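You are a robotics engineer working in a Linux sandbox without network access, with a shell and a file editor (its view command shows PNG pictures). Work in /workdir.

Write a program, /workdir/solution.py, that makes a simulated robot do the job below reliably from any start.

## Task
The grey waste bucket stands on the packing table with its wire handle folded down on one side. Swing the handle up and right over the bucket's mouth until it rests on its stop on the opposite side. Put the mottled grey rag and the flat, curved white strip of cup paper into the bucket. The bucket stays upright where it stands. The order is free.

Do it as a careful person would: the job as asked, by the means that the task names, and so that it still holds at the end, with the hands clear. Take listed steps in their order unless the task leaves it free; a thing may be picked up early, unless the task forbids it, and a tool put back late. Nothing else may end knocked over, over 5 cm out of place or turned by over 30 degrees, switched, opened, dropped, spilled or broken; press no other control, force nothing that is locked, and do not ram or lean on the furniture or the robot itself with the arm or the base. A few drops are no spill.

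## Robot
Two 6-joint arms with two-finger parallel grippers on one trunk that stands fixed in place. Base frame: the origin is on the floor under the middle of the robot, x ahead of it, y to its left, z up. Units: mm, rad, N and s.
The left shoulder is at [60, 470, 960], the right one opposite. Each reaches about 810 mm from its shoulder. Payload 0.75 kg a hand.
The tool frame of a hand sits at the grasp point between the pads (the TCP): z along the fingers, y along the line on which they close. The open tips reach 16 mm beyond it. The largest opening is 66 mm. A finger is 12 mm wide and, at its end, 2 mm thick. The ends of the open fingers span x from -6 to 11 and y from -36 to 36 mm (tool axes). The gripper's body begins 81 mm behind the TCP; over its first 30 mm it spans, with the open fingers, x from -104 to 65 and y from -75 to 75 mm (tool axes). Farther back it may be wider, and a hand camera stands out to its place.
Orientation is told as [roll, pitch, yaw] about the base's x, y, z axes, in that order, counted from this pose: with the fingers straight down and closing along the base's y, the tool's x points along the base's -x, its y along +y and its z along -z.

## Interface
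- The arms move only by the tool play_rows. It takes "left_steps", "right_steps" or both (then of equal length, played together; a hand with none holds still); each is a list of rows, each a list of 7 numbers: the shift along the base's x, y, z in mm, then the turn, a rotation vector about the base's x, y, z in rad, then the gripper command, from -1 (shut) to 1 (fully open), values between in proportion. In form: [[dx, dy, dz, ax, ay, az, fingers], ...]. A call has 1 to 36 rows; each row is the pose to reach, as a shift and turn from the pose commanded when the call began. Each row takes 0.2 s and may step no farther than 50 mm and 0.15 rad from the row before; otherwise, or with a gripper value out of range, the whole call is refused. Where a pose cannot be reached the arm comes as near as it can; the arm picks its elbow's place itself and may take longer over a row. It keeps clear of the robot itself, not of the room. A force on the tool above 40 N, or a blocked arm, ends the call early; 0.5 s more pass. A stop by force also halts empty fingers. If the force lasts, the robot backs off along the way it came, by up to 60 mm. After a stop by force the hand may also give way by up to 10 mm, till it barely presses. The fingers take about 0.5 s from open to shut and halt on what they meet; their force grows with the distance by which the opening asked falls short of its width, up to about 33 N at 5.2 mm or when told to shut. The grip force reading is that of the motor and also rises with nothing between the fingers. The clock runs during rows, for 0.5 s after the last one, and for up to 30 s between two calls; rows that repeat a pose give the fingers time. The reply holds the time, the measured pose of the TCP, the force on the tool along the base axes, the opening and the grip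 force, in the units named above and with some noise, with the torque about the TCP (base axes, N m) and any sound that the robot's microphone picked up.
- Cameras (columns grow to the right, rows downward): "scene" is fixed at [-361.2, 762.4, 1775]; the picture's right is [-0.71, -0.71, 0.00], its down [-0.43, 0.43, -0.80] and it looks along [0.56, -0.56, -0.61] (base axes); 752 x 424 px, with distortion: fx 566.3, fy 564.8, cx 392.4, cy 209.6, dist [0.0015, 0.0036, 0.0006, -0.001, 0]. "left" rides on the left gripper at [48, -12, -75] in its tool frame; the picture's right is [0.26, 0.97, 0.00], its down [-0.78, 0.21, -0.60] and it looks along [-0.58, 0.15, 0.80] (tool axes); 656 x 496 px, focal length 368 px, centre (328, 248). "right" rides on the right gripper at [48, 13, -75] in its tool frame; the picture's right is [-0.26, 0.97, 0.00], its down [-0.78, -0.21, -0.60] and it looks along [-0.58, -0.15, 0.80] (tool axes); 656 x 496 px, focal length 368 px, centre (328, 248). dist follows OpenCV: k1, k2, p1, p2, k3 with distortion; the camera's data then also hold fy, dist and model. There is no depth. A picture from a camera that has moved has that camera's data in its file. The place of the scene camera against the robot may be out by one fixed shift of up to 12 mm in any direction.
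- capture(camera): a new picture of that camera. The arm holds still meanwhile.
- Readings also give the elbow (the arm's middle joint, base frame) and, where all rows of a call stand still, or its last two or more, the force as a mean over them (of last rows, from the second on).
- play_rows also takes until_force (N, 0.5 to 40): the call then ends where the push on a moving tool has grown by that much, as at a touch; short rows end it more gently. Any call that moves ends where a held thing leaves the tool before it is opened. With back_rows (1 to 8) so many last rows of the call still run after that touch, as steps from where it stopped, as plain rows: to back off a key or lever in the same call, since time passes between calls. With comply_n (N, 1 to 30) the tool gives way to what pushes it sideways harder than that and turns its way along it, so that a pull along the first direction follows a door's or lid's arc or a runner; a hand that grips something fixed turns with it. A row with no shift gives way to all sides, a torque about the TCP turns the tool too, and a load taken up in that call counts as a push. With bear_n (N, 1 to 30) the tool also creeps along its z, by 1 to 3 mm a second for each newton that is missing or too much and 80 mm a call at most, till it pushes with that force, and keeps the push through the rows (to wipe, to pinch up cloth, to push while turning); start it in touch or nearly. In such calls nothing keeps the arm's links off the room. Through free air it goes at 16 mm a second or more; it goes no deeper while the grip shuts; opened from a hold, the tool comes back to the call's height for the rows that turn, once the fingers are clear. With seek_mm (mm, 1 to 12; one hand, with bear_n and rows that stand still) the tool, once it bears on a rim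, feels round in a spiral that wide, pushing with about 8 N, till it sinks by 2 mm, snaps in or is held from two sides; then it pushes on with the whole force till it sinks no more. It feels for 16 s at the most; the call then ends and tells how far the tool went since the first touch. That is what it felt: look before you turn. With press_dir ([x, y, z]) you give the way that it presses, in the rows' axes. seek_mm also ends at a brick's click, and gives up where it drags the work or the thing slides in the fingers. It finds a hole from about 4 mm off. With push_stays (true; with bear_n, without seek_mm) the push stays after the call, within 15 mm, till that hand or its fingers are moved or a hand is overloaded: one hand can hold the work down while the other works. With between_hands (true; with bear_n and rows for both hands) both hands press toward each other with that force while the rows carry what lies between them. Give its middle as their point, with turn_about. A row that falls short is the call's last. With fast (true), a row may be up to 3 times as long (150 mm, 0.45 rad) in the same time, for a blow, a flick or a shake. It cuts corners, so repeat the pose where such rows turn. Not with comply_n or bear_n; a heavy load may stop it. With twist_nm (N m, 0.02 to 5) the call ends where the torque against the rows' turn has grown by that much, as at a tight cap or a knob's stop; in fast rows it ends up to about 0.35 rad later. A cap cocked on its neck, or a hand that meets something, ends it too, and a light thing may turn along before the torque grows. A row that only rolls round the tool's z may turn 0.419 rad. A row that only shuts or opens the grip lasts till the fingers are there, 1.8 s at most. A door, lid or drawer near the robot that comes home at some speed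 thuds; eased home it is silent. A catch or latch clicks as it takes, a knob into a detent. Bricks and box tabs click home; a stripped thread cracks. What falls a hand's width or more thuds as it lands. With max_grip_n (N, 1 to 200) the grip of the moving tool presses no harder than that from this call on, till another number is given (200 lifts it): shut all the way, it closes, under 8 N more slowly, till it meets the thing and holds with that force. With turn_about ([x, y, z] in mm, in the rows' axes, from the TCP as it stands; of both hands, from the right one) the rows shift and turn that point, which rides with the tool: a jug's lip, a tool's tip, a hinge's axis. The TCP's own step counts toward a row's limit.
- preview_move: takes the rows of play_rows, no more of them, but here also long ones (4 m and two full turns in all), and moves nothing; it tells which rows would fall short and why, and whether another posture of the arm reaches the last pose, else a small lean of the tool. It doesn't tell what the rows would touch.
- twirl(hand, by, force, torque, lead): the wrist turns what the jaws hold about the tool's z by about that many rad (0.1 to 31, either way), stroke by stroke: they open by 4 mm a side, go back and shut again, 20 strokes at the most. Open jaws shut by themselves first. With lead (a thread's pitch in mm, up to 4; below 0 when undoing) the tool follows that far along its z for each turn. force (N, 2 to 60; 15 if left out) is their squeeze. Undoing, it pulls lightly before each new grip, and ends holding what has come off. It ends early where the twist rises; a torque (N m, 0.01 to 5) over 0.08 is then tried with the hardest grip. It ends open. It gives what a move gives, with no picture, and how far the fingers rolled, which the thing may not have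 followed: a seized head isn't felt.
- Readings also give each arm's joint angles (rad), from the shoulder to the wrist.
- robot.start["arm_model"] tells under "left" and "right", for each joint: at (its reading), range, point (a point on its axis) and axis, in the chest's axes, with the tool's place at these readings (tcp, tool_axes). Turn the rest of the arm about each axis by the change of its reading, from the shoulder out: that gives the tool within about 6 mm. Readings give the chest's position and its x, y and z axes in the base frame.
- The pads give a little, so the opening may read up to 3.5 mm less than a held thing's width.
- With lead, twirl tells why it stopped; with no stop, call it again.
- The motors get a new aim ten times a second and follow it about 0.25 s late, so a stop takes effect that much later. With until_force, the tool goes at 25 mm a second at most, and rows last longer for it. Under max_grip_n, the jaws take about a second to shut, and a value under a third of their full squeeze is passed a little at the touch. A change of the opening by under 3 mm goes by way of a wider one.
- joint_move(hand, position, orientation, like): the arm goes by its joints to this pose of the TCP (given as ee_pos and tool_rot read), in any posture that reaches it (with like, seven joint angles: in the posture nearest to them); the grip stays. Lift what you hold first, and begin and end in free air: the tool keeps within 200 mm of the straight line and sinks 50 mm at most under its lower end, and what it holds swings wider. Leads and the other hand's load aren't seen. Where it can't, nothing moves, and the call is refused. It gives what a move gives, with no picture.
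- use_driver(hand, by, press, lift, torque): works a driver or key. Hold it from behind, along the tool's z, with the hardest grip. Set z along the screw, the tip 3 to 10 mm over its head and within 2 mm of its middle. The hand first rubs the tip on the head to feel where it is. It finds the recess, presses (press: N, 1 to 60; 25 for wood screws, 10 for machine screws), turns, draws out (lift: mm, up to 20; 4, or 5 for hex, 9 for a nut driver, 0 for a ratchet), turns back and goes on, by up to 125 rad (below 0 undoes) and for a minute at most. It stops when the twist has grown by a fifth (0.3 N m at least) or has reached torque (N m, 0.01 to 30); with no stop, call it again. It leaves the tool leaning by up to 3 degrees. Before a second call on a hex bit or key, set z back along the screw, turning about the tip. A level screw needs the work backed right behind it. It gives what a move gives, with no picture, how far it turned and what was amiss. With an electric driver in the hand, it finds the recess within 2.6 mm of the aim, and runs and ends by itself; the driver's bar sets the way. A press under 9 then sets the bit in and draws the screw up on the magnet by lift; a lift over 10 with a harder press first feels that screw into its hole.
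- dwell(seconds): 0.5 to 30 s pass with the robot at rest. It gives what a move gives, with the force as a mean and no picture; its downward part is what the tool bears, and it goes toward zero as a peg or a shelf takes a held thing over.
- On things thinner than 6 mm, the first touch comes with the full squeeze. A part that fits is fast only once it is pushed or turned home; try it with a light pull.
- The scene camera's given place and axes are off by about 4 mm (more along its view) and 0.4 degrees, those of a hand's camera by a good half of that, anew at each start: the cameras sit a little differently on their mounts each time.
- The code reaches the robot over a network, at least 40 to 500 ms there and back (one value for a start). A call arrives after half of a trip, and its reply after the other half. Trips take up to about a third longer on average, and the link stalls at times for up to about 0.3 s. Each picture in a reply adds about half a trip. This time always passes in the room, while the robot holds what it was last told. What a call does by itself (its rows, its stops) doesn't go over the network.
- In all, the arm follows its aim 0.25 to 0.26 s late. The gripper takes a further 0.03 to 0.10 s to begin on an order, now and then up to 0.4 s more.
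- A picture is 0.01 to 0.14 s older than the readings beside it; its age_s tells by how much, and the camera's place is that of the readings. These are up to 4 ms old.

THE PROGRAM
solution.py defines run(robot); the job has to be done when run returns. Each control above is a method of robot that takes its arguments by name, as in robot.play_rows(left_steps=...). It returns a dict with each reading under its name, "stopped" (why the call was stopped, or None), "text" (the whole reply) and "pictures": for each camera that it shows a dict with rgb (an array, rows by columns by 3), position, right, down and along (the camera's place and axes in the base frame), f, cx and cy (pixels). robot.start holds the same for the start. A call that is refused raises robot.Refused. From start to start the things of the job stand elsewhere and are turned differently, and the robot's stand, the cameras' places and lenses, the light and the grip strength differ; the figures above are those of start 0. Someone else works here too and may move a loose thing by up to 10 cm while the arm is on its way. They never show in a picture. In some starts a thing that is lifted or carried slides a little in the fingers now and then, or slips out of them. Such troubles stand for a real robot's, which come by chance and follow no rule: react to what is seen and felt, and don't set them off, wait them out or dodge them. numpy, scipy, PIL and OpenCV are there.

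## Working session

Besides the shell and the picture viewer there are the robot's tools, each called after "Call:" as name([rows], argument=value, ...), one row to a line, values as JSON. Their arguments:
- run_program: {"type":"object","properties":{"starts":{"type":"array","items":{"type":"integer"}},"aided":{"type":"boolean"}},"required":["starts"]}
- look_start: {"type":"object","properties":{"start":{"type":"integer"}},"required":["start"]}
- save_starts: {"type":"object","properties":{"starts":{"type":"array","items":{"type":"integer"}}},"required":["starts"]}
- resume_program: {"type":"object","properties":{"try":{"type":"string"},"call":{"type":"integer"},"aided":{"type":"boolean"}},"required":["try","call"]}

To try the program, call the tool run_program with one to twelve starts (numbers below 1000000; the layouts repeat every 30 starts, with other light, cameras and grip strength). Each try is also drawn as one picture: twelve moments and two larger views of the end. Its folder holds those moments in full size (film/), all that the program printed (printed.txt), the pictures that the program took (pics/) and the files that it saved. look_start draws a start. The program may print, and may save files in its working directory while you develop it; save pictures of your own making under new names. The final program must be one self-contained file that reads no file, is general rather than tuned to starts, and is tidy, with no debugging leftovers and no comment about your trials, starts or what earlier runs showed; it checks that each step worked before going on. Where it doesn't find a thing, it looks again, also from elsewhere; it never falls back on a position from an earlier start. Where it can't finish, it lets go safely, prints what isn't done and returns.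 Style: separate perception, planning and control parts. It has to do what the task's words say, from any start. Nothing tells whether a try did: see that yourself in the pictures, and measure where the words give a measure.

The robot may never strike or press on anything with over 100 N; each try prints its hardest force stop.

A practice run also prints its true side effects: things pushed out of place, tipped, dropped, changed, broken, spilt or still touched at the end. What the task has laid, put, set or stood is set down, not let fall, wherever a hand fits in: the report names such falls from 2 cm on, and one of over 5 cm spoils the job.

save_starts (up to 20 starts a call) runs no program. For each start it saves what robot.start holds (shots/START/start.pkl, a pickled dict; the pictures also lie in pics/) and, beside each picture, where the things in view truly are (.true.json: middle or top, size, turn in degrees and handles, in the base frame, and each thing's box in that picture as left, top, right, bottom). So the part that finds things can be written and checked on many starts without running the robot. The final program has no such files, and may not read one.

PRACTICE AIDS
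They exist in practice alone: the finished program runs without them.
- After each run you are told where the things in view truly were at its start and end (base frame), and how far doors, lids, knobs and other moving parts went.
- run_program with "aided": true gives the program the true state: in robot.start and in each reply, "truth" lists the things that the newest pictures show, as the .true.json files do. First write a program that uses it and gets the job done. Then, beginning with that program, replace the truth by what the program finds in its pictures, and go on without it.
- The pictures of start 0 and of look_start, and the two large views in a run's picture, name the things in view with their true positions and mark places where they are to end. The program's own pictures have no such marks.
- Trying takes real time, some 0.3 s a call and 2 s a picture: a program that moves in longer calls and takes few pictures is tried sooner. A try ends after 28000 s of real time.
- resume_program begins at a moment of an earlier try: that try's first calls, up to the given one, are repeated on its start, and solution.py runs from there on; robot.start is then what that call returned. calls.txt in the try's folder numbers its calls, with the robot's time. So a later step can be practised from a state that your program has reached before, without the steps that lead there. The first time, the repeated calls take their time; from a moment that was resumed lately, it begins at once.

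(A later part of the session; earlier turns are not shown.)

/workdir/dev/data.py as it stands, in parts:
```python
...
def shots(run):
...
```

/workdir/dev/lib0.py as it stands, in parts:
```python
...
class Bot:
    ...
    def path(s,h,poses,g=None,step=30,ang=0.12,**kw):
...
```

```bash
cd /workdir; cat dev/parts/b_see.py
```

```text
# =============================================================================
# Perception
# =============================================================================

# What the open fingers hide of the left hand's picture; the right one is its mirror image.
FINGER_OUTLINES = ([(0, 145), (211, 134), (209, 165), (10, 496), (0, 496)],
                   [(458, 197), (656, 315), (656, 496), (497, 496), (446, 220)])


class View:
    """A picture together with its camera."""

    def __init__(self, picture, side=None):
        self.side = side
        self.rgb = np.asarray(picture["rgb"])[..., :3].astype(np.float32)
        self.frame = Pose(np.array(picture["position"], float),
                          np.column_stack([picture["right"], picture["down"], picture["along"]]))
        self.focal = np.array([picture["f"], picture.get("fy") or picture["f"]], float)
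        self.centre = np.array([picture["cx"], picture["cy"]], float)
        self.dist = np.array(picture["dist"], float) if picture.get("dist") is not None else None
        self.free = np.ones(self.rgb.shape[:2], np.uint8)
        if side:
            cv2.fillPoly(self.free, [np.array(outline) for outline in FINGER_OUTLINES], 0)
            self.free = cv2.erode(self.free, np.ones((23, 23), np.uint8))[:, ::1 if side == "left" else -1]
        self.free[:3] = self.free[-3:] = self.free[:, :3] = self.free[:, -3:] = 0
        self._blurred = {}

    def pixels(self, local):
        """Where points, given in the camera's frame, lie in the picture."""
        flat = local[..., :2] / np.maximum(local[..., 2:], 1.0)
        if self.dist is not None:
            k1, k2, p1, p2, k3 = self.dist
            x, y = flat[..., 0], flat[..., 1]
            r = np.minimum(x * x + y * y, 2.0)
            gain = 1 + r * (k1 + r * (k2 + r * k3))
            flat = np.stack([x * gain + 2 * p1 * x * y + p2 * (r + 2 * x * x),
                             y * gain + 2 * p2 * x * y + p1 * (r + 2 * y * y)], -1)
        return flat * self.focal + self.centre

    def project(self, points):
        return self.pixels(self.frame.local(points))

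    def shows(self, pixels):
        rows, columns = self.free.shape
        return self.free[np.clip(pixels[..., 1], 0, rows - 1).astype(int),
                         np.clip(pixels[..., 0], 0, columns - 1).astype(int)] > 0

    def brightness(self, pixels, blur):
        """Log brightness at these places, so that differences are contrasts."""
        if blur not in self._blurred:
            self._blurred[blur] = gaussian_filter(np.log(self.rgb.mean(2) + 12), blur)
        return map_coordinates(self._blurred[blur], [pixels[..., 1], pixels[..., 0]], order=1, mode="nearest")


# ---- fitting a model to the edges in a picture ------------------------------
# A mark is a short piece of an expected edge or bright line. Its sign is +1 if
# the picture gets brighter toward tangent x (direction to the camera), -1 if it
# gets darker, and 0 for a bright line of the given width.

Marks = namedtuple("Marks", "points tangents signs widths")
PROFILE_STEP = 0.5


def marks_on(curve, where, sign=0, width=0.0):
    points = curve(where)
    tangents = curve(where + 1e-3) - points
    return Marks(points, tangents / np.linalg.norm(tangents, axis=-1, keepdims=True),
                 np.full(len(points), sign), np.full(len(points), width))


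def joined(*groups):
    return Marks(*(np.concatenate(field) for field in zip(*groups)))


def chosen(marks, keep):
    return Marks(*(field[keep] for field in marks))


def profiles(view, marks, pose, reach):
    """For each mark: its place, its normal, and how well each spot along that normal suits it."""
    points = pose.place(marks.points)
    place = view.project(points)
    along = view.project(points + marks.tangents @ pose.R.T) - place
    normal = along[:, ::-1] * [-1, 1] / (np.linalg.norm(along, axis=1, keepdims=True) + 1e-9)
    half = marks.widths / 2 * view.focal[0] / np.linalg.norm(points - view.frame.p, axis=1)
    offsets = np.arange(-reach, reach + 0.1, PROFILE_STEP)

    def sample(shift):
        spots = place[:, None] + (offsets + np.reshape(shift, (-1, 1)))[..., None] * normal[:, None]
        return view.brightness(spots, 0.8)

    before, after = sample(-half - 1.3), sample(half + 1.3)
    middle = (sample(-half / 2) + sample(0.0) + sample(half / 2)) / 3
    signs = marks.signs[:, None]
    contrast = np.where(signs == 0, middle - (before + after) / 2 - np.abs(after - before) / 4, signs * (after - before))
    peak = (contrast >= np.roll(contrast, 1, 1)) & (contrast > np.roll(contrast, -1, 1)) & (contrast > 0)
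    peak[:, [0, -1]] = False
    shown = view.shows(place[:, None] + offsets[:, None] * normal[:, None])
    return place, normal, np.tanh(contrast / 0.2) ** 2 * peak * shown


def widened(suits, blur):
    spread = np.arange(-int(2 * blur / PROFILE_STEP), int(2 * blur / PROFILE_STEP) + 1) * PROFILE_STEP / blur
    return np.maximum(grey_dilation(suits, structure=-0.25 * spread[None] ** 2, mode="constant"), 0)


def agreement(view, marks, pose, blur=1.2):
    """For each mark that the picture can show, how well it is borne out there (0 to 1)."""
    place, _, suits = profiles(view, marks, pose, np.ceil(2 * blur) + 1)
    suits = widened(suits, blur)
    return suits[view.shows(place), suits.shape[1] // 2]


def nudged(pose, change, pivot):
    """The pose after a turn about the pivot (change[:3]) and a shift (change[3:])."""
    return Pose(pivot + turn(change[:3]) @ (pose.p - pivot) + change[3:], turn(change[:3]) @ pose.R)


def fit_pose(view, model, guess, pivot, spread, seed=0):
    """Search round the guess for the pose at which the model's marks suit the picture best.

    model(pose) gives the marks that can be seen at that pose. Spread holds the
    expected errors of the guess: three turns about the pivot, then three shifts.
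    """
    rng = np.random.default_rng(seed)
    found, width = np.zeros(6), 1.0
    for _ in range(3):
        pose = nudged(guess, found * spread, pivot)
        marks = model(pose)
        marks = chosen(marks, view.shows(view.project(pose.place(marks.points))))
        if len(marks.points) < 12:
            return pose, 0.0
        place = view.project(pose.place(marks.points))
        slopes = np.array([view.project(nudged(guess, (found + 0.01 * axis) * spread, pivot).place(marks.points))
                           - place for axis in np.eye(6)]) / 0.01
        reach = np.ceil(np.clip(1.6 * width * np.median(np.linalg.norm(slopes, axis=(0, 2))) + 5, 7, 60))
        _, normal, suits = profiles(view, marks, pose, reach)
        slopes = (slopes * normal).sum(-1)
        trials = found + width * rng.normal(size=(2500, 6))
        trials[0] = found
        for blur in np.geomspace(max(reach / 7, 1.2), 0.8, 9):
            table = np.pad(widened(suits, blur), ((0, 0), (1, 1)))
            spots = np.clip(np.rint(((trials - found) @ slopes + reach) / PROFILE_STEP) + 1, 0, table.shape[1] - 1)
            merit = table[np.arange(len(table)), spots.astype(int)].sum(1) - 0.6 * (trials ** 2).sum(1)
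            order = np.argsort(-merit)[:60]
            best = trials[order]
            pick = rng.integers(0, len(best), (3, 900))
            trials = np.vstack([best, best[pick[0]] + 0.5 * (best[pick[1]] - best[pick[2]])
                                + 0.006 * rng.normal(size=(900, 6))])
        found, width = best[0], width / 3
    return nudged(guess, found * spread, pivot), merit[order[0]]


# ---- the fingertips ---------------------------------------------------------

def fingertip_marks():
    """The outline of the two open fingertips against a brighter background, in tool axes."""
    outline = np.array([(14.2, 41.2, -5.5), (9.0, 35, 16.5), (9.0, 33, 16.5), (-0.7, 33, 16.5), (-4.7, 33, -5.5)])
    groups = []
    for sign, first in itertools.product((-1, 1), (0, 2, 3)):
        a, b = outline[first:first + 2] * [1, sign, 1]
        groups.append(marks_on(lambda t: a + t[:, None] * (b - a), np.linspace(0.15, 0.85, 8), sign))
    return joined(*groups)


def measure_mount(picture, tool):
    """Where the open fingers show in a hand's picture, as a shift in tool axes, and how sure that is."""
    view, marks = View(picture), fingertip_marks()
    seen, merit = fit_pose(view, lambda pose: marks, tool, view.frame.p, np.array([0.002] * 3 + [2.0] * 3))
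    return tool.local(seen.p), merit / len(marks.points)


# ---- the bucket -------------------------------------------------------------

def hidden_by_bucket(points, eye):
    """Which points outside the bucket it hides from the eye; all in the bucket's frame."""
    line = points[:, None] + np.linspace(0, 1, 40)[:, None] ** 2 * (eye - points)[:, None]
    wall = np.interp(line[..., 2], (FLOOR[1], 10, LIP[1], RIM_TOP), (FLOOR[0], 134, LIP[0], CREST[0]))
    return ((np.hypot(line[..., 0], line[..., 1]) < wall) & (line[..., 2] < RIM_TOP)).any(1)


def wire_marks(swing, eye):
    along = np.radians(np.r_[10:68:2.5, 112.5:171:2.5])
    marks = marks_on(lambda a: handle_point(swing, a), along, 0, WIRE_THICKNESS)
    return chosen(marks, ~hidden_by_bucket(marks.points, eye))


def body_marks(eye, spout=False):
    """The edges of the bucket's body that the eye can see; the spout is left out unless its place is known."""
    around = np.radians(np.arange(-180, 180, 3.0))
    outward = circle(1, 0, around) @ eye - CREST[0]
    slope = np.degrees(np.arctan2(eye[2] - CREST[1], outward))     # under 90: seen from outside
    plain = np.abs(around) < np.pi - SPOUT_SPAN
    floor = marks_on(lambda a: circle(*FLOOR, a), around[::2], -1)
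    share = (RIM_TOP - FLOOR[1]) / (eye[2] - FLOOR[1])
    at_mouth = floor.points + share * (eye - floor.points)
    return joined(marks_on(lambda a: circle(*CREST, a), around[plain], +1),
                  marks_on(lambda a: circle(*LIP, a), around[plain & (slope < 70)], -1),
                  marks_on(lambda a: circle(*LEDGE, a), around[plain & (slope > 120)], -1),
                  chosen(floor, np.hypot(at_mouth[:, 0], at_mouth[:, 1]) < RIM_INNER - 3))


def bucket_model(view, swing=None):
    """The marks of the bucket for this view, with the wire if its swing is known."""
    def model(pose):
        eye = pose.local(view.frame.p)
        return body_marks(eye) if swing is None else joined(body_marks(eye), wire_marks(swing, eye))
    return model


def handle_swing(view, bucket):
    """The handle's swing that suits the picture best, and how well."""
    eye = bucket.local(view.frame.p)

    def support(swing):
        return agreement(view, wire_marks(swing, eye), bucket, 3.0).sum()

    swing = max(np.radians(np.arange(-4, 185, 1.0)), key=support)
    return swing, support(swing)
```

```bash
cd /workdir; cat dev/parts/c_swing.py dev/parts/d_arm.py
```

```text
# =============================================================================
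# Planning
# =============================================================================

# ---- free moves -------------------------------------------------------------

CLUTTER_TOP = 905.0                      # cup stacks and the robot's own platform end below this
SEALER_CORNER, SEALER_TOP = (440.0, 235.0), 995.0    # the sealer's lever stands beyond this x and y


def arm_points(side, q, opening=FULL_OPENING):
    """Points on the hand and on the underside of the forearm."""
    elbow, wrist, tool = arm_chain(side, q)
    return np.vstack([tool.place(np.vstack([HAND_BODY, finger_points(opening)])),
                      np.linspace(elbow, wrist, 8) - 40 * Z])


def room_to_bucket(points, bucket, radius=RIM_OUTER):
    """How far the points stay from the bucket, taken as a solid cylinder."""
    local = bucket.local(points)
    return np.maximum(np.hypot(local[:, 0], local[:, 1]) - radius, local[:, 2] - RIM_TOP).min()


def room_to_sealer(points):
    return np.max([SEALER_CORNER[0] - points[:, 0], SEALER_CORNER[1] - points[:, 1],
                   points[:, 2] - SEALER_TOP], axis=0).min()


def room_in_air(side, q, bucket):
    points = arm_points(side, q)
    return min(room_to_bucket(points, bucket, WIRE_RADIUS + 12), room_to_sealer(points),
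               points[:, 2].min() - CLUTTER_TOP)


def route(side, start, goal, bucket):
    """Postures that lead from start to goal through free air, or None."""
    need = min(25.0, room_in_air(side, start, bucket) - 3, room_in_air(side, goal, bucket) - 3)

    def free(a, b):
        steps = np.linspace(a, b, 3 + int(np.abs(b - a).max() / 0.08))
        return all(room_in_air(side, q, bucket) > need for q in steps)

    if free(start, goal):
        return [goal]
    rng = np.random.default_rng(0)
    for attempt in range(400):
        via = (start + goal) / 2 + rng.normal(size=6) * (0.1 + attempt / 300) - [0, 0.25, 0, 0, 0, 0]
        if joint_room(via) > 0.1 and abs(via[4]) > 0.2 and room_in_air(side, via, bucket) > 25 \
                and free(start, via) and free(via, goal):
            return [via, goal]
    return None


def nearest_posture(side, pose, near):
    return min(postures(side, pose), key=lambda q: np.abs(q - near).max(), default=None)


def track(side, poses, q):
    """The postures through these poses from q on, or None if the arm cannot follow them."""
    path = []
    for pose in poses:
        following = nearest_posture(side, pose, q)
        if following is None or np.abs(following - q).max() > 0.9:
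            return None
        q = following
        path.append(q)


def ease(path):
    """How far a path stays from joint limits, a straight wrist and a straight elbow."""
    return min(min(map(joint_room, path)), np.abs(path[:, 4]).min() - 0.1, path[:, 2].min() - 0.4)


# ---- the swing of the handle ------------------------------------------------
# The open fingers serve as a loose fork round the wire, so that the arm cannot
# drag the light bucket. The lower pad is a ramp that slopes down to the wall.

RAMP = np.radians(26)
LIFT_STATIONS = ((146, -34), (143, -26), (141, -18), (139.5, -9), (139, 2), (138.5, 13), (137.5, 22), (134, 29))
LAND_STATIONS = ((120, 43), (129, 36), (138, 29), (147, 24), (165, 26))      # radius and height of the fingertip
HOVER, CLOSE_BY = (190, 60), (170, -8)
CARRY_FROM, CARRY_TO = np.radians(24), np.radians(138)


class Scoop:
    """Tool poses, in the bucket's frame, that bring the lower fingertip under the wire."""

    def __init__(self, bearing, heading, lower, ramp):
        self.out = level(bearing)
        self.slant = abs(wrap(heading - bearing - np.pi))
        normal = np.cos(ramp) * Z - np.sin(ramp) * self.out
        forward = level(heading) - Z * (level(heading) @ normal) / normal[2]
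        self.axes = axes_from(forward, -lower * normal)
        self.tip = np.array([TIP_X[0], lower * FULL_OPENING / 2, TIP_Z])    # its innermost corner

    def spot(self, radius, height):
        return self.out * radius + Z * height

    def pose(self, radius, height):
        return Pose(self.spot(radius, height) - self.axes @ self.tip, self.axes)


class Swing:
    """One way of cranking the handle over: the tool points along the hinge line, its camera outermost."""

    def __init__(self, hinge, along, veer, ramp):
        self.hinge, self.along = hinge, along               # hinge: the sign of its y
        headings = -hinge * np.pi / 2 + np.array(veer)
        self.lift = Scoop(hinge * (np.pi / 2 - along[0]), headings[0], -hinge, RAMP)
        self.land = Scoop(hinge * (np.pi / 2 + along[1]), headings[1], hinge, ramp)
        self.upright = axes_from(np.cos(0.55) * level(headings.mean()) - np.sin(0.55) * Z, -hinge * X)

    def carry(self, swing):
        """The tool pose and the opening with the handle at this swing.

        The wire is let deep into the fork only as its weight comes off the pad.
        """
        def by_angle(degrees, values):
            return np.interp(np.degrees(swing), degrees, values)

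        along = by_angle((42, 138), self.along)
        wire = handle_point(swing, along if self.hinge < 0 else np.pi - along)
        end = self.lift if swing < np.pi / 2 else self.land
        axes = Pose(wire, self.upright).toward(Pose(wire, end.axes), by_angle((42, 90, 138), (1, 0, 1))).R
        opening = by_angle((45, 75, 110, 135), (FULL_OPENING, 34, 34, FULL_OPENING))
        inward = unit(axes[:, 1] * (wire @ axes[:, 1]) - wire)
        depth = by_angle((21, 34, 65, 120, 138), (8.5, 13, 30, 30, 26))
        across = -self.hinge * (opening / 2 - 2) * by_angle((70, 110), (1, -1))
        return Pose(wire + depth * inward - axes @ [TIP_X[0], across, TIP_Z], axes), opening

    def outline(self):
        return ([self.lift.pose(*s) for s in (HOVER, CLOSE_BY, LIFT_STATIONS[0], LIFT_STATIONS[4], LIFT_STATIONS[-1])]
                + [self.carry(s)[0] for s in np.radians(np.arange(42, 139, 12))]
                + [self.land.pose(*s) for s in (LAND_STATIONS[1], LAND_STATIONS[-1], HOVER)])


def plan_swings(bucket):
    """Feasible (side, swing, first posture) choices, the best first."""
    found = []
    veers = [v for v in itertools.product(np.radians(np.arange(-32, 33, 8)), repeat=2) if abs(v[0] - v[1]) < 0.5]
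    alongs = np.radians([(40, 40), (52, 40), (40, 52), (52, 52)])
    for hinge, along, veer, ramp in itertools.product((-1, 1), alongs, veers, (RAMP, 1.5 * RAMP)):
        swing = Swing(hinge, along, veer, ramp)
        if swing.lift.slant > np.radians(61) or swing.land.slant > np.radians(69):
            continue
        poses = [bucket @ pose for pose in swing.outline()]
        body = np.vstack([pose.place(HAND_BODY) for pose in poses])
        room = room_to_bucket(body, bucket)
        if room < 14 or room_to_sealer(body) < 0:
            continue
        for side in SIDES:
            for q in postures(side, poses[0]):
                path = track(side, poses, q)
                if path is not None:
                    merit = (min(ease(path), 0.3) + 0.005 * min(room, 26) - 0.12 * swing.lift.slant
                             - 0.04 * swing.land.slant - 0.05 * abs(veer[0] - veer[1]) + 0.15 * along.sum())
                    found.append((merit, side, swing, q))
    return [choice[1:] for choice in sorted(found, key=lambda choice: -choice[0])]
# =============================================================================
# Control
# =============================================================================


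class Setback(Exception):
    """A step did not work out."""


JOINT_PLAY = np.array([6, 38, 16, 5, 7, 5]) * 1e-3    # how far an aim must reverse before its joint follows


class Arm:
    """One arm. It keeps track of how far each joint lags its aim and leads by that much."""

    def __init__(self, robot, side):
        self.robot, self.side = robot, side
        self.reading = robot.start
        self.aim = self.posture()
        self.sense = np.zeros(6)                 # the way in which each joint was last driven
        self.opening = FULL_OPENING

    def read(self, name):
        return self.reading[f"{self.side}_{name}"]

    def pose(self):
        return Pose(np.array(self.read("ee_pos"), float),
                    Rotation.from_euler("xyz", self.read("tool_rot")).as_matrix() @ DOWN)

    def posture(self):
        coarse = np.delete(self.read("joint angles"), 2) * JOINT_SIGN[self.side]
        fine = nearest_posture(self.side, self.pose(), coarse)
        return fine if fine is not None and np.abs(fine - coarse).max() < 0.01 else coarse

    def picture(self):
        return self.robot.capture(camera=self.side)["pictures"][self.side]

    def travel(self, goal, bucket):
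        """Go to a posture through free air."""
        stops = route(self.side, self.posture(), goal, bucket)
        if stops is None:
            raise Setback("no free way for the arm")
        for q in stops:
            before, pose = self.posture(), tool_pose(self.side, q)
            self.reading = self.robot.joint_move(
                hand=self.side, position=pose.p.tolist(),
                orientation=Rotation.from_matrix(pose.R @ DOWN).as_euler("xyz").tolist(),
                like=np.insert(q * JOINT_SIGN[self.side], 2, 0.0).tolist())
            self.aim, self.sense = q, np.sign(q - before)
            if np.abs(self.posture() - q).max() > 0.15:
                self.aim = self.posture()
                raise Setback("the arm did not get through")

    def play(self, aims, openings, **options):
        """Send the motors through these postures. True if no call was stopped."""
        steps, last, opening = [], tool_pose(self.side, self.aim), self.opening
        for aim, following in zip(aims, openings):
            line = last.line_to(tool_pose(self.side, aim), 45, 0.14)
            steps += zip(line, np.linspace(opening, following, len(line) + 1)[1:])
            last, opening = line[-1], following
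        origin = tool_pose(self.side, self.aim)
        for first in range(0, len(steps), 36):
            batch = steps[first:first + 36]
            rows = [[*map(float, pose.p - origin.p), *map(float, turn_vector(pose.R @ origin.R.T)),
                     float(2 * width / FULL_OPENING - 1)] for pose, width in batch]
            self.reading = self.robot.play_rows(**{f"{self.side}_steps": rows}, **options)
            origin, self.opening = batch[-1]
            if self.reading["stopped"]:
                self.aim = self.posture()
                return False
        self.aim = aims[-1]
        return True

    def follow(self, poses, openings=None, **options):
        """Take the tool through these poses, with these openings of the fingers."""
        q = self.posture()
        path = track(self.side, poses, q)
        if path is None:
            raise Setback("a pose is out of reach")
        lag, aims = q - self.aim, []
        for target in path:
            moving = np.abs(target - q) > 0.0012
            sense = np.where(moving, np.sign(target - q), self.sense)
            lag = lag - (sense - self.sense) * JOINT_PLAY / 2
            q, self.sense = np.where(moving, target, q), sense
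            aims.append(q - lag)
        return self.play(aims, [self.opening] * len(aims) if openings is None else openings, **options)

    def move(self, pose, step=15.0, **options):
        return self.follow(self.pose().line_to(pose, step), **options)

    def creep(self, point, goal, step=4.0, **options):
        """Bring a point of the tool to the goal by a pure shift, which spares the wrist any reversal."""
        pose = self.pose()
        return self.move(pose.shifted(goal - pose.place(point)), step, **options)

    def settle(self, pose, within=1.2, step=15.0):
        """Go to a pose and correct until the readings agree with it."""
        for _ in range(5):
            if not self.move(pose, step=step):
                raise Setback("the hand met something")
            if np.linalg.norm(self.pose().p - pose.p) < within:
                return
```

```bash
cd /workdir; cat dev/exp2.py dev/rec.py dev/data.py dev/geo.py dev/sheet.py
```

```text
from sol import *
from rec import Rec
import pickle
np.set_printoptions(precision=1,suppress=True,linewidth=170)
def run(robot):
    robot=Rec(robot); b=robot.truth['waste bucket']; B=Pose(np.array([*b['centre'][:2],995.]),about_z(np.radians(b['yaw'])-np.pi/2))
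    side,sw,q=plan_swings(B)[0]; arm=Arm(robot,side); out=open('o.txt','w'); mounts=[]
    P=lambda *a: print(*a,file=out,flush=True)
    P(side,sw.hinge,np.degrees([*sw.along,sw.lift.slant,sw.land.slant]))
    def look(tag,B,swing,spread,sc,est=False):
        robot.tag=tag; pic=arm.picture(); T=arm.pose(); m,ok=measure_mount(pic,T)
        if ok>.5: mounts.append(m)
        m=np.median(mounts,0) if mounts else 0*X; v=View(pic,side); sh=T.R@m
        F,s=max((fit_pose(v,bucket_model(v,swing),B.shifted(sh),T.p,spread*np.r_[.04,.04,.04,6,6,6],k) for k in range(2)),key=lambda x:x[1])
        th=handle_swing(v,F) if est else (np.nan,0); F=F.shifted(-sh); t=F.local(T.place(sc.tip)); tr=robot.fresh; b=tr.get('waste bucket',{})
        P(tag,'fit %d'%s,'tip %.1f %.1f'%(np.hypot(*t[:2]),t[2]),'est %.0f/%.0f'%(np.degrees(th[0]),th[1]),'true',round(90-tr.get('waste bucket handle',{}).get('now',np.nan),1),b.get('centre'),b.get('tilt'),b.get('yaw'))
        return F
    try:
        arm.travel(q,B); L=sw.lift; B=look('hover',B,FIRST_STOP,1,L,True)
        arm.move(B@L.pose(*CLOSE_BY),8); B=look('close',B,FIRST_STOP,.3,L)
        arm.move(B@L.pose(*LIFT_STATIONS[0]),6)
        for i,st in enumerate(LIFT_STATIONS[1:],1):
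            arm.creep(L.tip,B.place(L.spot(*st))); F=look('up%d %s'%(i,st),B,FIRST_STOP if i<3 else None,.3,L,i>5)
            if i in(1,2,7): B=F
        for a,c in((24,36),(38,66),(70,110),(114,138)):
            poses,ops=zip(*[sw.carry(s) for s in np.radians(np.arange(a,c+1,2 if c<70 else 4))]); arm.follow([B@p for p in poses],ops)
            if c in(66,110): robot.tag='mid'; arm.picture(); P(c,90-robot.truth['waste bucket handle']['now'],robot.truth['waste bucket']['centre'])
            else: F=look('carry%d'%c,B,None,.3 if c<90 else 1,L if c<90 else sw.land,True)
        B=F; L=sw.land
        for i,st in enumerate(LAND_STATIONS):
            arm.creep(L.tip,B.place(L.spot(*st))); look('dn%s'%(st,),B,None,.3,L)
        arm.move(B@L.pose(*HOVER)); look('away',B,None,.3,L,True)
    finally:
        robot.save()
import pickle, numpy as np
class Rec:
    """wraps the robot, records replies, keeps the truth"""
    def __init__(s,r):
        s._r=r; s.start=r.start; s.Refused=r.Refused; s.truth={}; s.log=[]; s.last=r.start; s.tag=''; s._note(r.start); s.n=0
    def _note(s,rep):
        for t in rep.get('truth',[]) or []: s.truth[t['name']]=t
        s.fresh={t['name']:t for t in rep.get('truth',[]) or []}
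    def __getattr__(s,name):
        f=getattr(s._r,name)
        def g(**k):
            rep=f(**k); s._note(rep); s.n+=1
            if 'left_ee_pos' in rep: s.last=rep
            s.log.append(dict(n=s.n,call=name,args=k,tag=s.tag,rep=dict(rep),last={a:b for a,b in s.last.items() if a not in('pictures','truth')},truth=dict(s.truth)))
            return rep
        return g
    def save(s): pickle.dump(s.log,open('log.pkl','wb'))
from sol import *
import pickle,glob
np.set_printoptions(precision=1,suppress=True,linewidth=170)
def bpose(b): return Pose(np.array([*b['centre'][:2],995.]),about_z(np.radians(b['yaw'])-np.pi/2))
def rpose(l,h): return Pose(np.array(l[h+'_ee_pos'],float),Rotation.from_euler('xyz',l[h+'_tool_rot']).as_matrix()@DOWN)
def shots(run):
    out=[]
    for l in pickle.load(open(f'/workdir/runs/{run}/log.pkl','rb')):
        if 'call' in l:
            if l['call']!='capture' or l['args']['camera']=='scene': continue
            h=l['args']['camera']; pic=l['rep']['pictures'][h]; tool=rpose(l['last'],h)
        else: h=l['h']; pic=l['pic']; tool=Pose(*l['pose'])
        T=l['truth']; now=T.get('waste bucket handle',{}).get('now',93)
        out.append(dict(run=run,tag=l['tag'],side=h,pic=pic,tool=tool,B=bpose(T['waste bucket']) if 'waste bucket' in T else None,swing=np.radians(90-now),truth=T,n=l.get('n')))
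    return out
def ring(r,z,a): return np.stack([r*np.cos(a),r*np.sin(a),z+0*a],-1)
def draw(v,curves,sc=1.0,gam=.7,text=''):
    im=cv2.resize((255*(v.rgb[...,::-1]/255)**gam).astype(np.uint8),None,fx=sc,fy=sc,interpolation=cv2.INTER_CUBIC)
    for P,col in curves:
        for u in v.project(P):
            if np.abs(u).max()<2000: cv2.circle(im,tuple(np.round(((u+.5)*sc-.5)*8).astype(int)),8,col,-1,cv2.LINE_AA,3)
    cv2.putText(im,text,(4,16),0,.5,(0,255,255)); return im
def grid(ims,cols,path='/workdir/v/a.png'):
    H=max(i.shape[0] for i in ims); W=max(i.shape[1] for i in ims); ims=[np.pad(i,((0,H-i.shape[0]),(0,W-i.shape[1]),(0,0))) for i in ims]
    while len(ims)%cols: ims.append(0*ims[0])
    cv2.imwrite(path,np.vstack([np.hstack(ims[i:i+cols]) for i in range(0,len(ims),cols)]))
import numpy as np, cv2, json, pickle
from lib0 import *
def loadpic(path):
    d=json.load(open(path[:-4]+'.json')); d={k:(np.array(v) if isinstance(v,list) else v) for k,v in d.items()}
    d['rgb']=cv2.imread(path)[...,::-1].copy(); return d
def camR(p): return np.column_stack([p['right'],p['down'],p['along']])
def proj(p,X):
    q=(np.atleast_2d(X)-p['position'])@camR(p); x=q[:,0]/q[:,2]; y=q[:,1]/q[:,2]
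    if 'dist' in p:
        k1,k2,p1,p2,k3=p['dist']; r=x*x+y*y; s=1+k1*r+k2*r*r+k3*r**3
        x,y=x*s+2*p1*x*y+p2*(r+2*x*x), y*s+p1*(r+2*y*y)+2*p2*x*y
    return np.column_stack([p['f']*x+p['cx'],p.get('fy',p['f'])*y+p['cy']])
def ray(p,uv):
    uv=np.atleast_2d(uv).astype(float)
    d=np.column_stack([(uv[:,0]-p['cx'])/p['f'],(uv[:,1]-p['cy'])/p.get('fy',p['f']),np.ones(len(uv))])
    return d@camR(p).T
def hit(p,uv,z):
    d=ray(p,uv); return p['position']+d*((z-p['position'][2])/d[:,2])[:,None]
def truth(s): return {x['name']:x for c in('left','right','scene') for x in json.load(open(f'/workdir/shots/{s}/pics/000_{c}.true.json'))['things']}
def start(s): return pickle.load(open(f'/workdir/shots/{s}/start.pkl','rb'))
import sys, cv2, numpy as np, glob, os
# usage: sheet.py out cols scale files...
out,cols,sc=sys.argv[1],int(sys.argv[2]),float(sys.argv[3])
ims=[]
for f in sys.argv[4:]:
    im=cv2.imread(f); h,w=im.shape[:2]
    W,H=int(656*sc),int(496*sc); k=min(W/w,H/h)
    im=cv2.resize(im,(int(w*k),int(h*k)),interpolation=cv2.INTER_AREA if k<1 else cv2.INTER_CUBIC)
    c=np.zeros((H,W,3),np.uint8); c[:im.shape[0],:im.shape[1]]=im
    cv2.putText(c,os.path.basename(f)[:-4],(4,16),0,0.5,(0,255,255),1); ims.append(c)
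while len(ims)%cols: ims.append(np.zeros_like(ims[0]))
cv2.imwrite(out,np.vstack([np.hstack(ims[i:i+cols]) for i in range(0,len(ims),cols)]))
```

```bash
cd /workdir; ls runs/007_start1 runs/007_start1/film runs/007_start1/pics; cat runs/007_start1/o.txt; cat runs/007_start3/o.txt; cat dev/t4.py; cat shots/0/pics/000_scene.true.json | head -c 3500
```

```text
runs/007_start1:
calls.txt
film
film.png
log.pkl
o.txt
pics
printed.txt
solution.py

runs/007_start1/film:
00_0s.png
01_6s.png
02_12s.png
03_12s.png
04_18s.png
05_23s.png
06_30s.png
07_36s.png
08_42s.png
09_42s.png
10_48s.png
11_48s.png

runs/007_start1/pics:
000_left.json
000_left.png
000_right.json
000_right.png
000_scene.json
000_scene.png
003_left.json
003_left.png
005_left.json
005_left.png
009_left.json
009_left.png
011_left.json
011_left.png
013_left.json
013_left.png
016_left.json
016_left.png
018_left.json
018_left.png
020_left.json
020_left.png
023_left.json
023_left.png
025_left.json
025_left.png
028_left.json
028_left.png
030_left.json
030_left.png
033_left.json
033_left.png
035_left.json
035_left.png
037_left.json
037_left.png
040_left.json
040_left.png
042_left.json
042_left.png
044_left.json
044_left.png
047_left.json
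047_left.png
left -1 [40. 52. 40. 36.]
hover fit 159 tip 203.3 62.0 est -3/20 true -3.0 [484.0, 94.0, 883.0] 0 6.0
close fit 114 tip 173.8 -8.9 est nan/0 true -3.0 [484.0, 94.0, 883.0] 0 6.0
up1 (143, -26) fit 85 tip 145.5 -25.8 est nan/0 true -3.0 [484.0, 94.0, 883.0] 0 6.0
up2 (141, -18) fit 84 tip 139.3 -20.1 est nan/0 true -3.0 [484.0, 94.0, 883.0] 0 6.0
up3 (139.5, -9) fit 76 tip 139.3 -8.9 est nan/0 true -2.5 [484.0, 94.0, 883.0] 0 6.0
up4 (139, 2) fit 82 tip 139.5 -1.7 est nan/0 true 1.9 [484.0, 94.0, 883.0] 0 6.0
up5 (138.5, 13) fit 91 tip 137.2 8.2 est nan/0 true 8.4 [485.0, 95.0, 884.0] 1 6.0
up6 (137.5, 22) fit 101 tip 140.2 23.2 est 16/22 true 16.5 [490.0, 98.0, 883.0] 0 6.0
up7 (134, 29) fit 108 tip 138.9 27.9 est 19/23 true 19.3 [490.0, 98.0, 883.0] 0 6.0
carry36 fit 94 tip 125.1 51.3 est 171/11 true 33.9 [495.0, 104.0, 883.0] 0 5.0
66 55.6 [502.0, 113.0, 883.0]
110 86.8 [502.0, 113.0, 883.0]
carry138 fit 113 tip 106.6 61.7 est 9/17 true 126.0 [502.0, 113.0, 883.0] 0 2.0
dn(120, 43) fit 125 tip 120.1 41.5 est nan/0 true 148.1 [502.0, 113.0, 883.0] 0 2.0
dn(129, 36) fit 121 tip 129.1 36.1 est nan/0 true 153.8 [502.0, 113.0, 883.0] 0 2.0
dn(138, 29) fit 114 tip 137.9 30.3 est nan/0 true 160.4 [502.0, 113.0, 883.0] 0 2.0
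dn(147, 24) fit 122 tip 149.2 24.9 est nan/0 true 183.0 [502.0, 108.0, 883.0] 0 2.0
dn(165, 26) fit 128 tip 165.3 25.4 est nan/0 true 183.0 [502.0, 108.0, 883.0] 0 2.0
away fit 167 tip 191.8 64.4 est 9/20 true 183.0 [502.0, 108.0, 883.0] 0 2.0
left -1 [52. 52. 36. 52.]
hover fit 149 tip 197.0 63.9 est 171/20 true -3.0 [437.0, 67.0, 883.0] 0 -20.0
close fit 105 tip 177.4 -11.7 est nan/0 true -3.0 [437.0, 67.0, 883.0] 0 -20.0
up1 (143, -26) fit 95 tip 145.5 -28.4 est nan/0 true -3.0 [437.0, 67.0, 883.0] 0 -20.0
up2 (141, -18) fit 102 tip 141.5 -15.7 est nan/0 true -3.0 [437.0, 67.0, 883.0] 0 -20.0
up3 (139.5, -9) fit 83 tip 139.6 -10.7 est nan/0 true -3.0 [437.0, 67.0, 883.0] 0 -20.0
up4 (139, 2) fit 85 tip 136.0 1.3 est nan/0 true 3.6 [437.0, 67.0, 883.0] 0 -20.0
up5 (138.5, 13) fit 89 tip 135.3 9.0 est nan/0 true 7.2 [437.0, 67.0, 883.0] 0 -20.0
up6 (137.5, 22) fit 91 tip 139.0 26.8 est 171/20 true 15.3 [443.0, 70.0, 883.0] 0 -21.0
up7 (134, 29) fit 92 tip 138.4 28.7 est 171/21 true 16.6 [443.0, 70.0, 883.0] 0 -21.0
carry36 fit 86 tip 119.5 60.4 est 172/21 true 36.1 [448.0, 73.0, 883.0] 0 -22.0
66 65.6 [448.0, 73.0, 883.0]
110 96.0 [448.0, 73.0, 883.0]
carry138 fit 124 tip 113.9 49.1 est 7/15 true 140.5 [447.0, 71.0, 883.0] 0 -20.0
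dn(120, 43) fit 117 tip 121.9 40.2 est nan/0 true 151.9 [447.0, 71.0, 883.0] 0 -20.0
dn(129, 36) fit 127 tip 130.7 33.8 est nan/0 true 158.0 [447.0, 71.0, 883.0] 0 -20.0
dn(138, 29) fit 107 tip 133.7 25.6 est nan/0 true 164.5 [447.0, 71.0, 883.0] 0 -20.0
dn(147, 24) fit 120 tip 146.9 18.7 est nan/0 true 183.0 [448.0, 72.0, 883.0] 0 -21.0
dn(165, 26) fit 131 tip 164.1 21.5 est nan/0 true 183.0 [448.0, 72.0, 883.0] 0 -21.0
away fit 154 tip 191.9 55.2 est 182/16 true 183.0 [448.0, 72.0, 883.0] 0 -21.0
from data import *
for run in('007_start1','007_start2','007_start3','007_start4'):
    D=shots(run); B0=D[0]['B']; side,sw,q=plan_swings(B0)[0]; m=np.median([measure_mount(d['pic'],d['tool'])[0] for d in D[:8]],0); print(run,side,m)
    for d in D:
        if d['tag']=='mid' or d['tag'].startswith('dn(1'+'6'): continue
        v=View(d['pic'],side); T=d['tool']; L=sw.lift if d['tag'][:2] in('ho','cl','up') or d['tag']=='carry36' else sw.land
        F,s=max((fit_pose(v,bucket_model(v,d['swing']),d['B'],T.p,np.r_[.04,.04,.04,6,6,6],k) for k in range(2)),key=lambda x:x[1])
        a=B0.local(T.place(L.tip)); true=d['B'].place(F.local(T.place(L.tip+m))); e=(true-T.place(L.tip))@B0.R
        print('  %-16s read r %.1f z %.1f | true-read rad %.1f z %.1f'%(d['tag'],np.hypot(*a[:2]),a[2],e@L.out,e[2]))
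{"time_s": 0.0, "things": [{"name": "waste bucket handle", "centre": [373.0, -7.0, 988.0], "handles": [[367.0, -19.0, 988.0]], "moves": "turns", "axis": [0.9, -0.43, 0.0], "pivot": [430.0, 113.0, 995.0], "now": 93.0, "shut_open": [93.0, -93.0], "box": [367, 185, 419, 248]}, {"name": "cotton rag", "centre": [260.0, -170.0, 753.0], "corners": [[338.0, -218.0, 756.0], [311.0, -84.0, 752.0], [179.0, -119.0, 751.0], [207.0, -257.0, 751.0]], "top_z": 760.0, "own_corners": [[179.0, -119.0, 751.0], [207.0, -257.0, 751.0], [338.0, -218.0, 756.0], [311.0, -84.0, 752.0]], "lies_open": 0.93, "box": [441, 239, 504, 282]}, {"name": "waste bucket", "centre": [430.0, 113.0, 883.0], "size": [280.0, 276.0, 265.0], "yaw": -25.0, "tilt": 0, "foot_top_z": [750.0, 1016.0], "box": [284, 167, 411, 300]}, {"name": "paper cup blank", "centre": [280.0, 350.0, 750.0], "corners": [[339.0, 288.0, 750.0], [250.0, 430.0, 750.0], [217.0, 385.0, 750.0], [284.0, 278.0, 750.0]], "top_z": 750.0, "own_corners": [[217.0, 385.0, 750.0], [284.0, 278.0, 750.0], [339.0, 288.0, 750.0], [250.0, 430.0, 750.0]], "lies_open": 1.0, "box": [295, 343, 337, 406]}, {"name": "top cup", "centre": [430.0, -320.0, 876.0], "size": [49.0, 49.0, 50.0], "yaw": -90.0, "tilt": 0, "foot_top_z": [851.0, 901.0], "box": [457, 165, 475, 188]}, {"name": "counted cup stack", "centre": [430.0, -320.0, 823.0], "size": [50.0, 50.0, 147.0], "yaw": -90.0, "tilt": 0, "foot_top_z": [750.0, 897.0], "box": [455, 184, 475, 216]}, {"name": "top cup", "centre": [425.0, -230.0, 876.0], "size": [49.0, 49.0, 50.0], "yaw": -23.0, "tilt": 0, "foot_top_z": [851.0, 901.0], "box": [437, 178, 455, 202]}, {"name": "top cup", "centre": [530.0, -315.0, 876.0], "size": [49.0, 49.0, 50.0], "yaw": 111.0, "tilt": 0, "foot_top_z": [851.0, 901.0], "box": [430, 152, 447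, 175]}, {"name": "cup scale tare button", "centre": [414.0, 465.0, 769.0], "handles": [[414.0, 465.0, 771.0]], "moves": "slides", "axis": [0.0, 0.0, -1.0], "now": -0.0, "shut_open": [0.0, 2.0], "box": [230, 360, 239, 367]}, {"name": "sealer arm", "centre": [585.0, 350.0, 880.0], "handles": [[499.0, 350.0, 961.0]], "moves": "turns", "axis": [0.0, 1.0, 0.0], "pivot": [722.0, 350.0, 817.0], "now": 24.0, "shut_open": [24.0, 0.0], "box": [210, 249, 264, 277]}, {"name": "sealer timer dial", "centre": [414.0, 364.0, 771.0], "handles": [[412.0, 364.0, 771.0]], "moves": "turns", "axis": [1.0, 0.0, 0.0], "pivot": [425.0, 364.0, 771.0], "now": 105.0, "shut_open": [0.0, 245.0], "box": [269, 332, 279, 341]}, {"name": "counted cup stack", "centre": [425.0, -230.0, 823.0], "size": [50.0, 50.0, 147.0], "yaw": -23.0, "tilt": 0, "foot_top_z": [750.0, 897.0], "box": [436, 197, 455, 230]}, {"name": "counted cup stack", "centre": [530.0, -315.0, 823.0], "size": [50.0, 50.0, 147.0], "yaw": 111.0, "tilt": 0, "foot_top_z": [750.0, 897.0], "box": [429, 171, 447, 202]}, {"name": "top cup", "centre": [525.0, -220.0, 876.0], "size": [49.0, 49.0, 50.0], "yaw": 178.0, "tilt": 0, "foot_top_z": [851.0, 901.0], "box": [409, 166, 426, 189]}, {"name": "cup scale", "centre": [500.0, 520.0, 759.0], "size": [170.0, 220.0, 18.0], "yaw": -90.0, "tilt": 0, "foot_top_z": [750.0, 768.0], "box": [134, 311, 249, 409]}, {"name": "top cup", "centre": [435.0, -140.0, 876.0], "size": [49.0, 49.0, 50.0], "yaw": 44.0, "tilt": 0, "foot_top_z": [851.0, 901.0], "box": [415, 190, 431, 215]}]}
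```

```bash
cd /workdir; python3 dev/sheet.py v/a.png 4 0.7 $(for s in 0 1 2 3 4 5 6 7 8 9 10 11; do cp shots/$s/pics/000_scene.png /tmp/s$s.png; echo /tmp/s$s.png; done)
```

```text
(no output)
```

View /workdir/v/a.png

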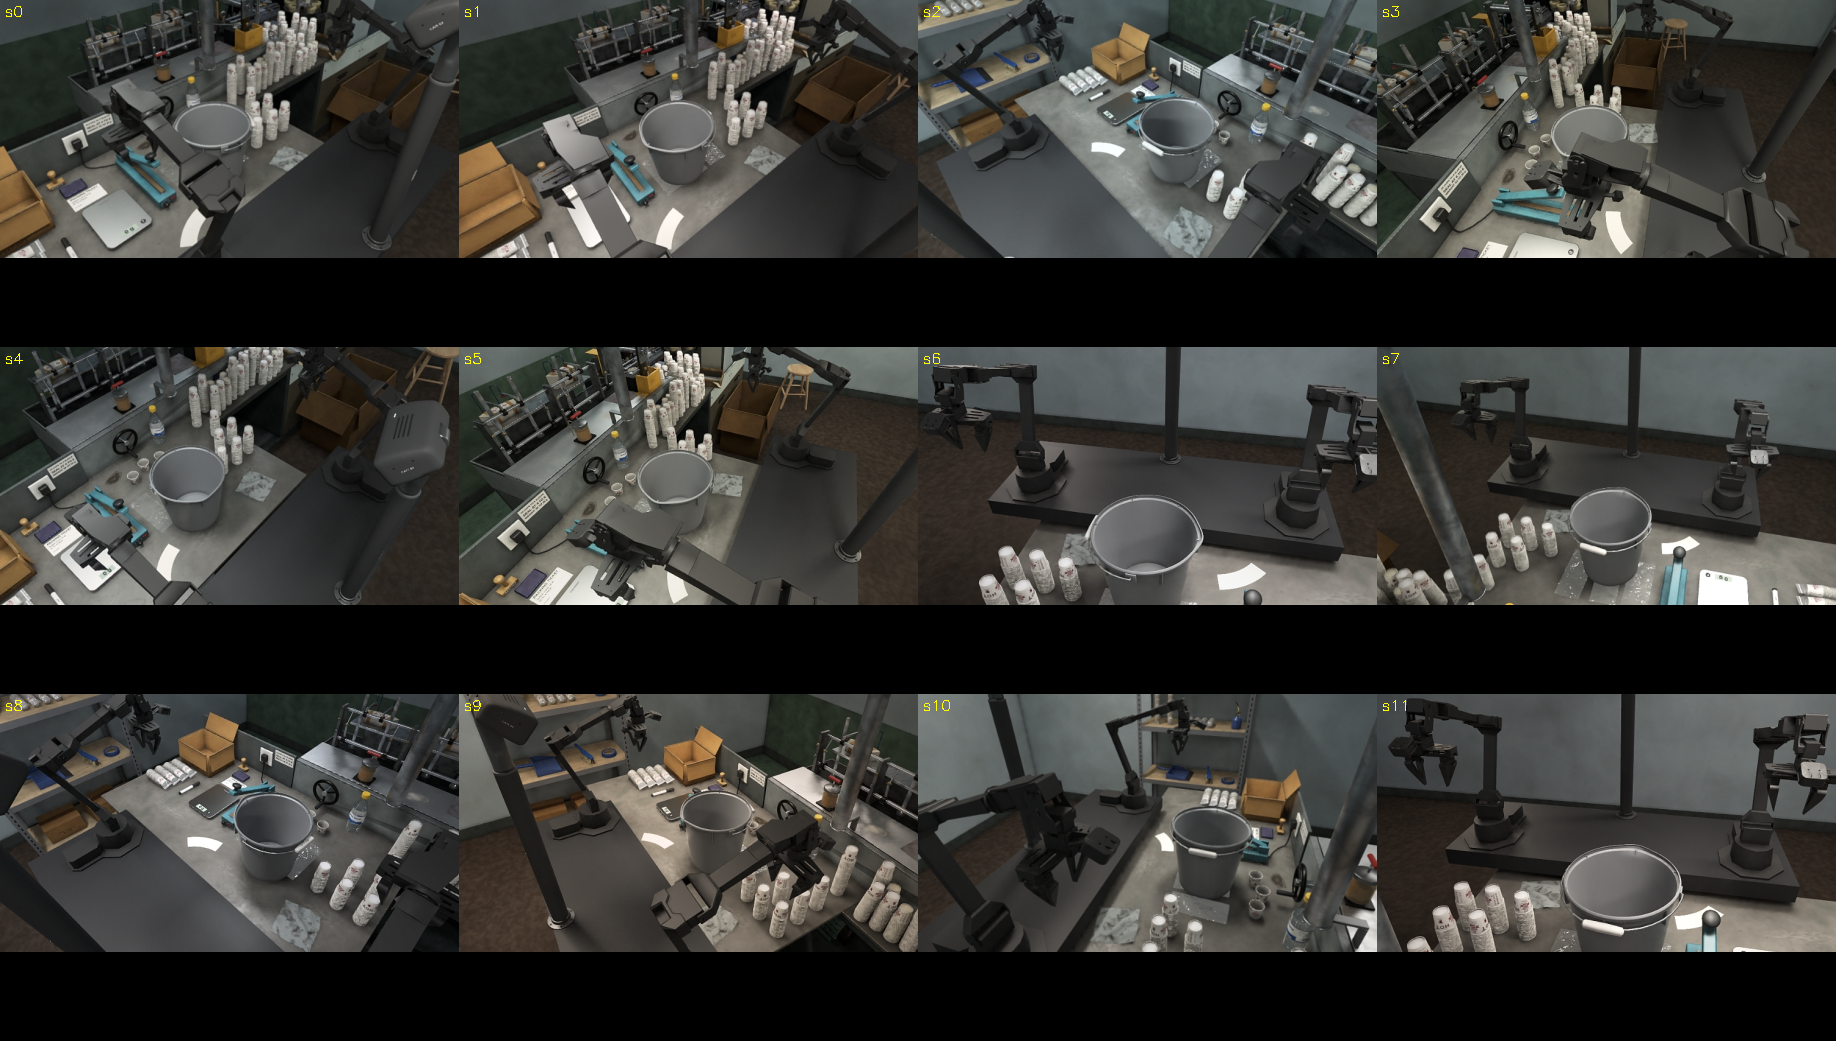

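```bash
cd /workdir; python3 - <<'P'
import sys; sys.path.insert(0,'dev')
from data import *
ims=[]
for run in('005_start1','005_start2','005_start4'):
    for d in shots(run):
        print(run,d['tag'],d['side'],d['tool'].p, end=' | ')
P
python3 dev/sheet.py v/a.png 4 0.7 runs/007_start1/pics/{003,005,013,023,028,030,033,035,037,040,044,047}_left.png
```

```text
005_start1 paper left [ 281.4  308.3 1015.9] | 005_start1 paper left [287.1 307.6 885.9] | 005_start1 paper left [281.7 293.5 881.4] | 005_start1 paper left [217.5 354.8 945.8] | 005_start1 paper left [278.1 308.7 824.5] | 005_start1 over left [ 434.1  139.7 1359.3] | 005_start1 over left [ 471.2  104.3 1234.3] | 005_start1 cotto right [ 261.8 -231.1 1047.8] | 005_start1 cotto right [ 269.8 -220.   918.8] | 005_start1 over right [ 359.9  -72.5 1360.2] | 005_start1 over right [ 390.1  -30.5 1237.4] | 005_start1 top right [ 313.2  -13.  1074.9] | 005_start1 top right [ 329.3  -12.3 1037. ] | 005_start1 side right [ 313.3  -14.3 1013.3] | 005_start1 side right [333.3 -14.1 994.8] | 005_start1 side right [334.  -11.7 979.3] | 005_start1 side right [333.5  -9.7 992.6] | 005_start2 paper left [ 331.4  257.7 1015.1] | 005_start2 paper left [341.3 248.  885.4] | 005_start2 paper left [334.8 258.9 873.3] | 005_start2 paper left [330.8 243.4 880.8] | 005_start2 paper left [269.5 305.7 942.9] | 005_start2 paper left [328.1 259.1 823.9] | 005_start2 over left [ 388.8   94.8 1358.6] | 005_start2 over left [ 421.4   55.9 1234.4] | 005_start2 cotto right [ 309.4 -281.  1047.6] | 005_start2 cotto right [ 319.9 -271.5  918.2] | 005_start2 over right [ 406.8 -111.  1358.5] | 005_start2 over right [ 441.9  -74.7 1232.2] | 005_start2 top right [ 435.7 -216.1 1060. ] | 005_start2 top right [ 427.6 -199.6 1035.6] | 005_start2 side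 right [ 431.7 -216.5 1014.7] | 005_start2 side right [ 427.2 -194.1  999.7] | 005_start2 side right [ 426.9 -193.8  980.7] | 005_start2 side right [ 427.2 -193.9  999.3] | 005_start4 paper left [ 376.   310.5 1010.9] | 005_start4 paper left [391.5 301.6 885.3] | 005_start4 paper left [382.7 309.3 871.8] | 005_start4 paper left [310.  343.5 941.4] | 005_start4 paper left [376.7 308.1 824. ] | 005_start4 over left [ 414.5  118.8 1359. ] | 005_start4 over left [ 449.8   82.6 1233.8] | 005_start4 cotto right [ 357.8 -232.9 1042.5] | 005_start4 cotto right [ 370.2 -221.6  917.7] | 005_start4 over right [ 373.6  -65.3 1342.1] | 005_start4 over right [ 396.5  -35.2 1236.2] | 005_start4 top right [ 483.9 -138.4 1056.6] | 005_start4 top right [ 489.  -125.9 1037.3] | 005_start4 side right [ 481.5 -140.7 1014.1] | 005_start4 side right [ 488.2 -122.6  993. ] | 005_start4 side right [ 492.2 -121.1  978.8] | 005_start4 side right [ 489.9 -121.3  990.8] | 
```

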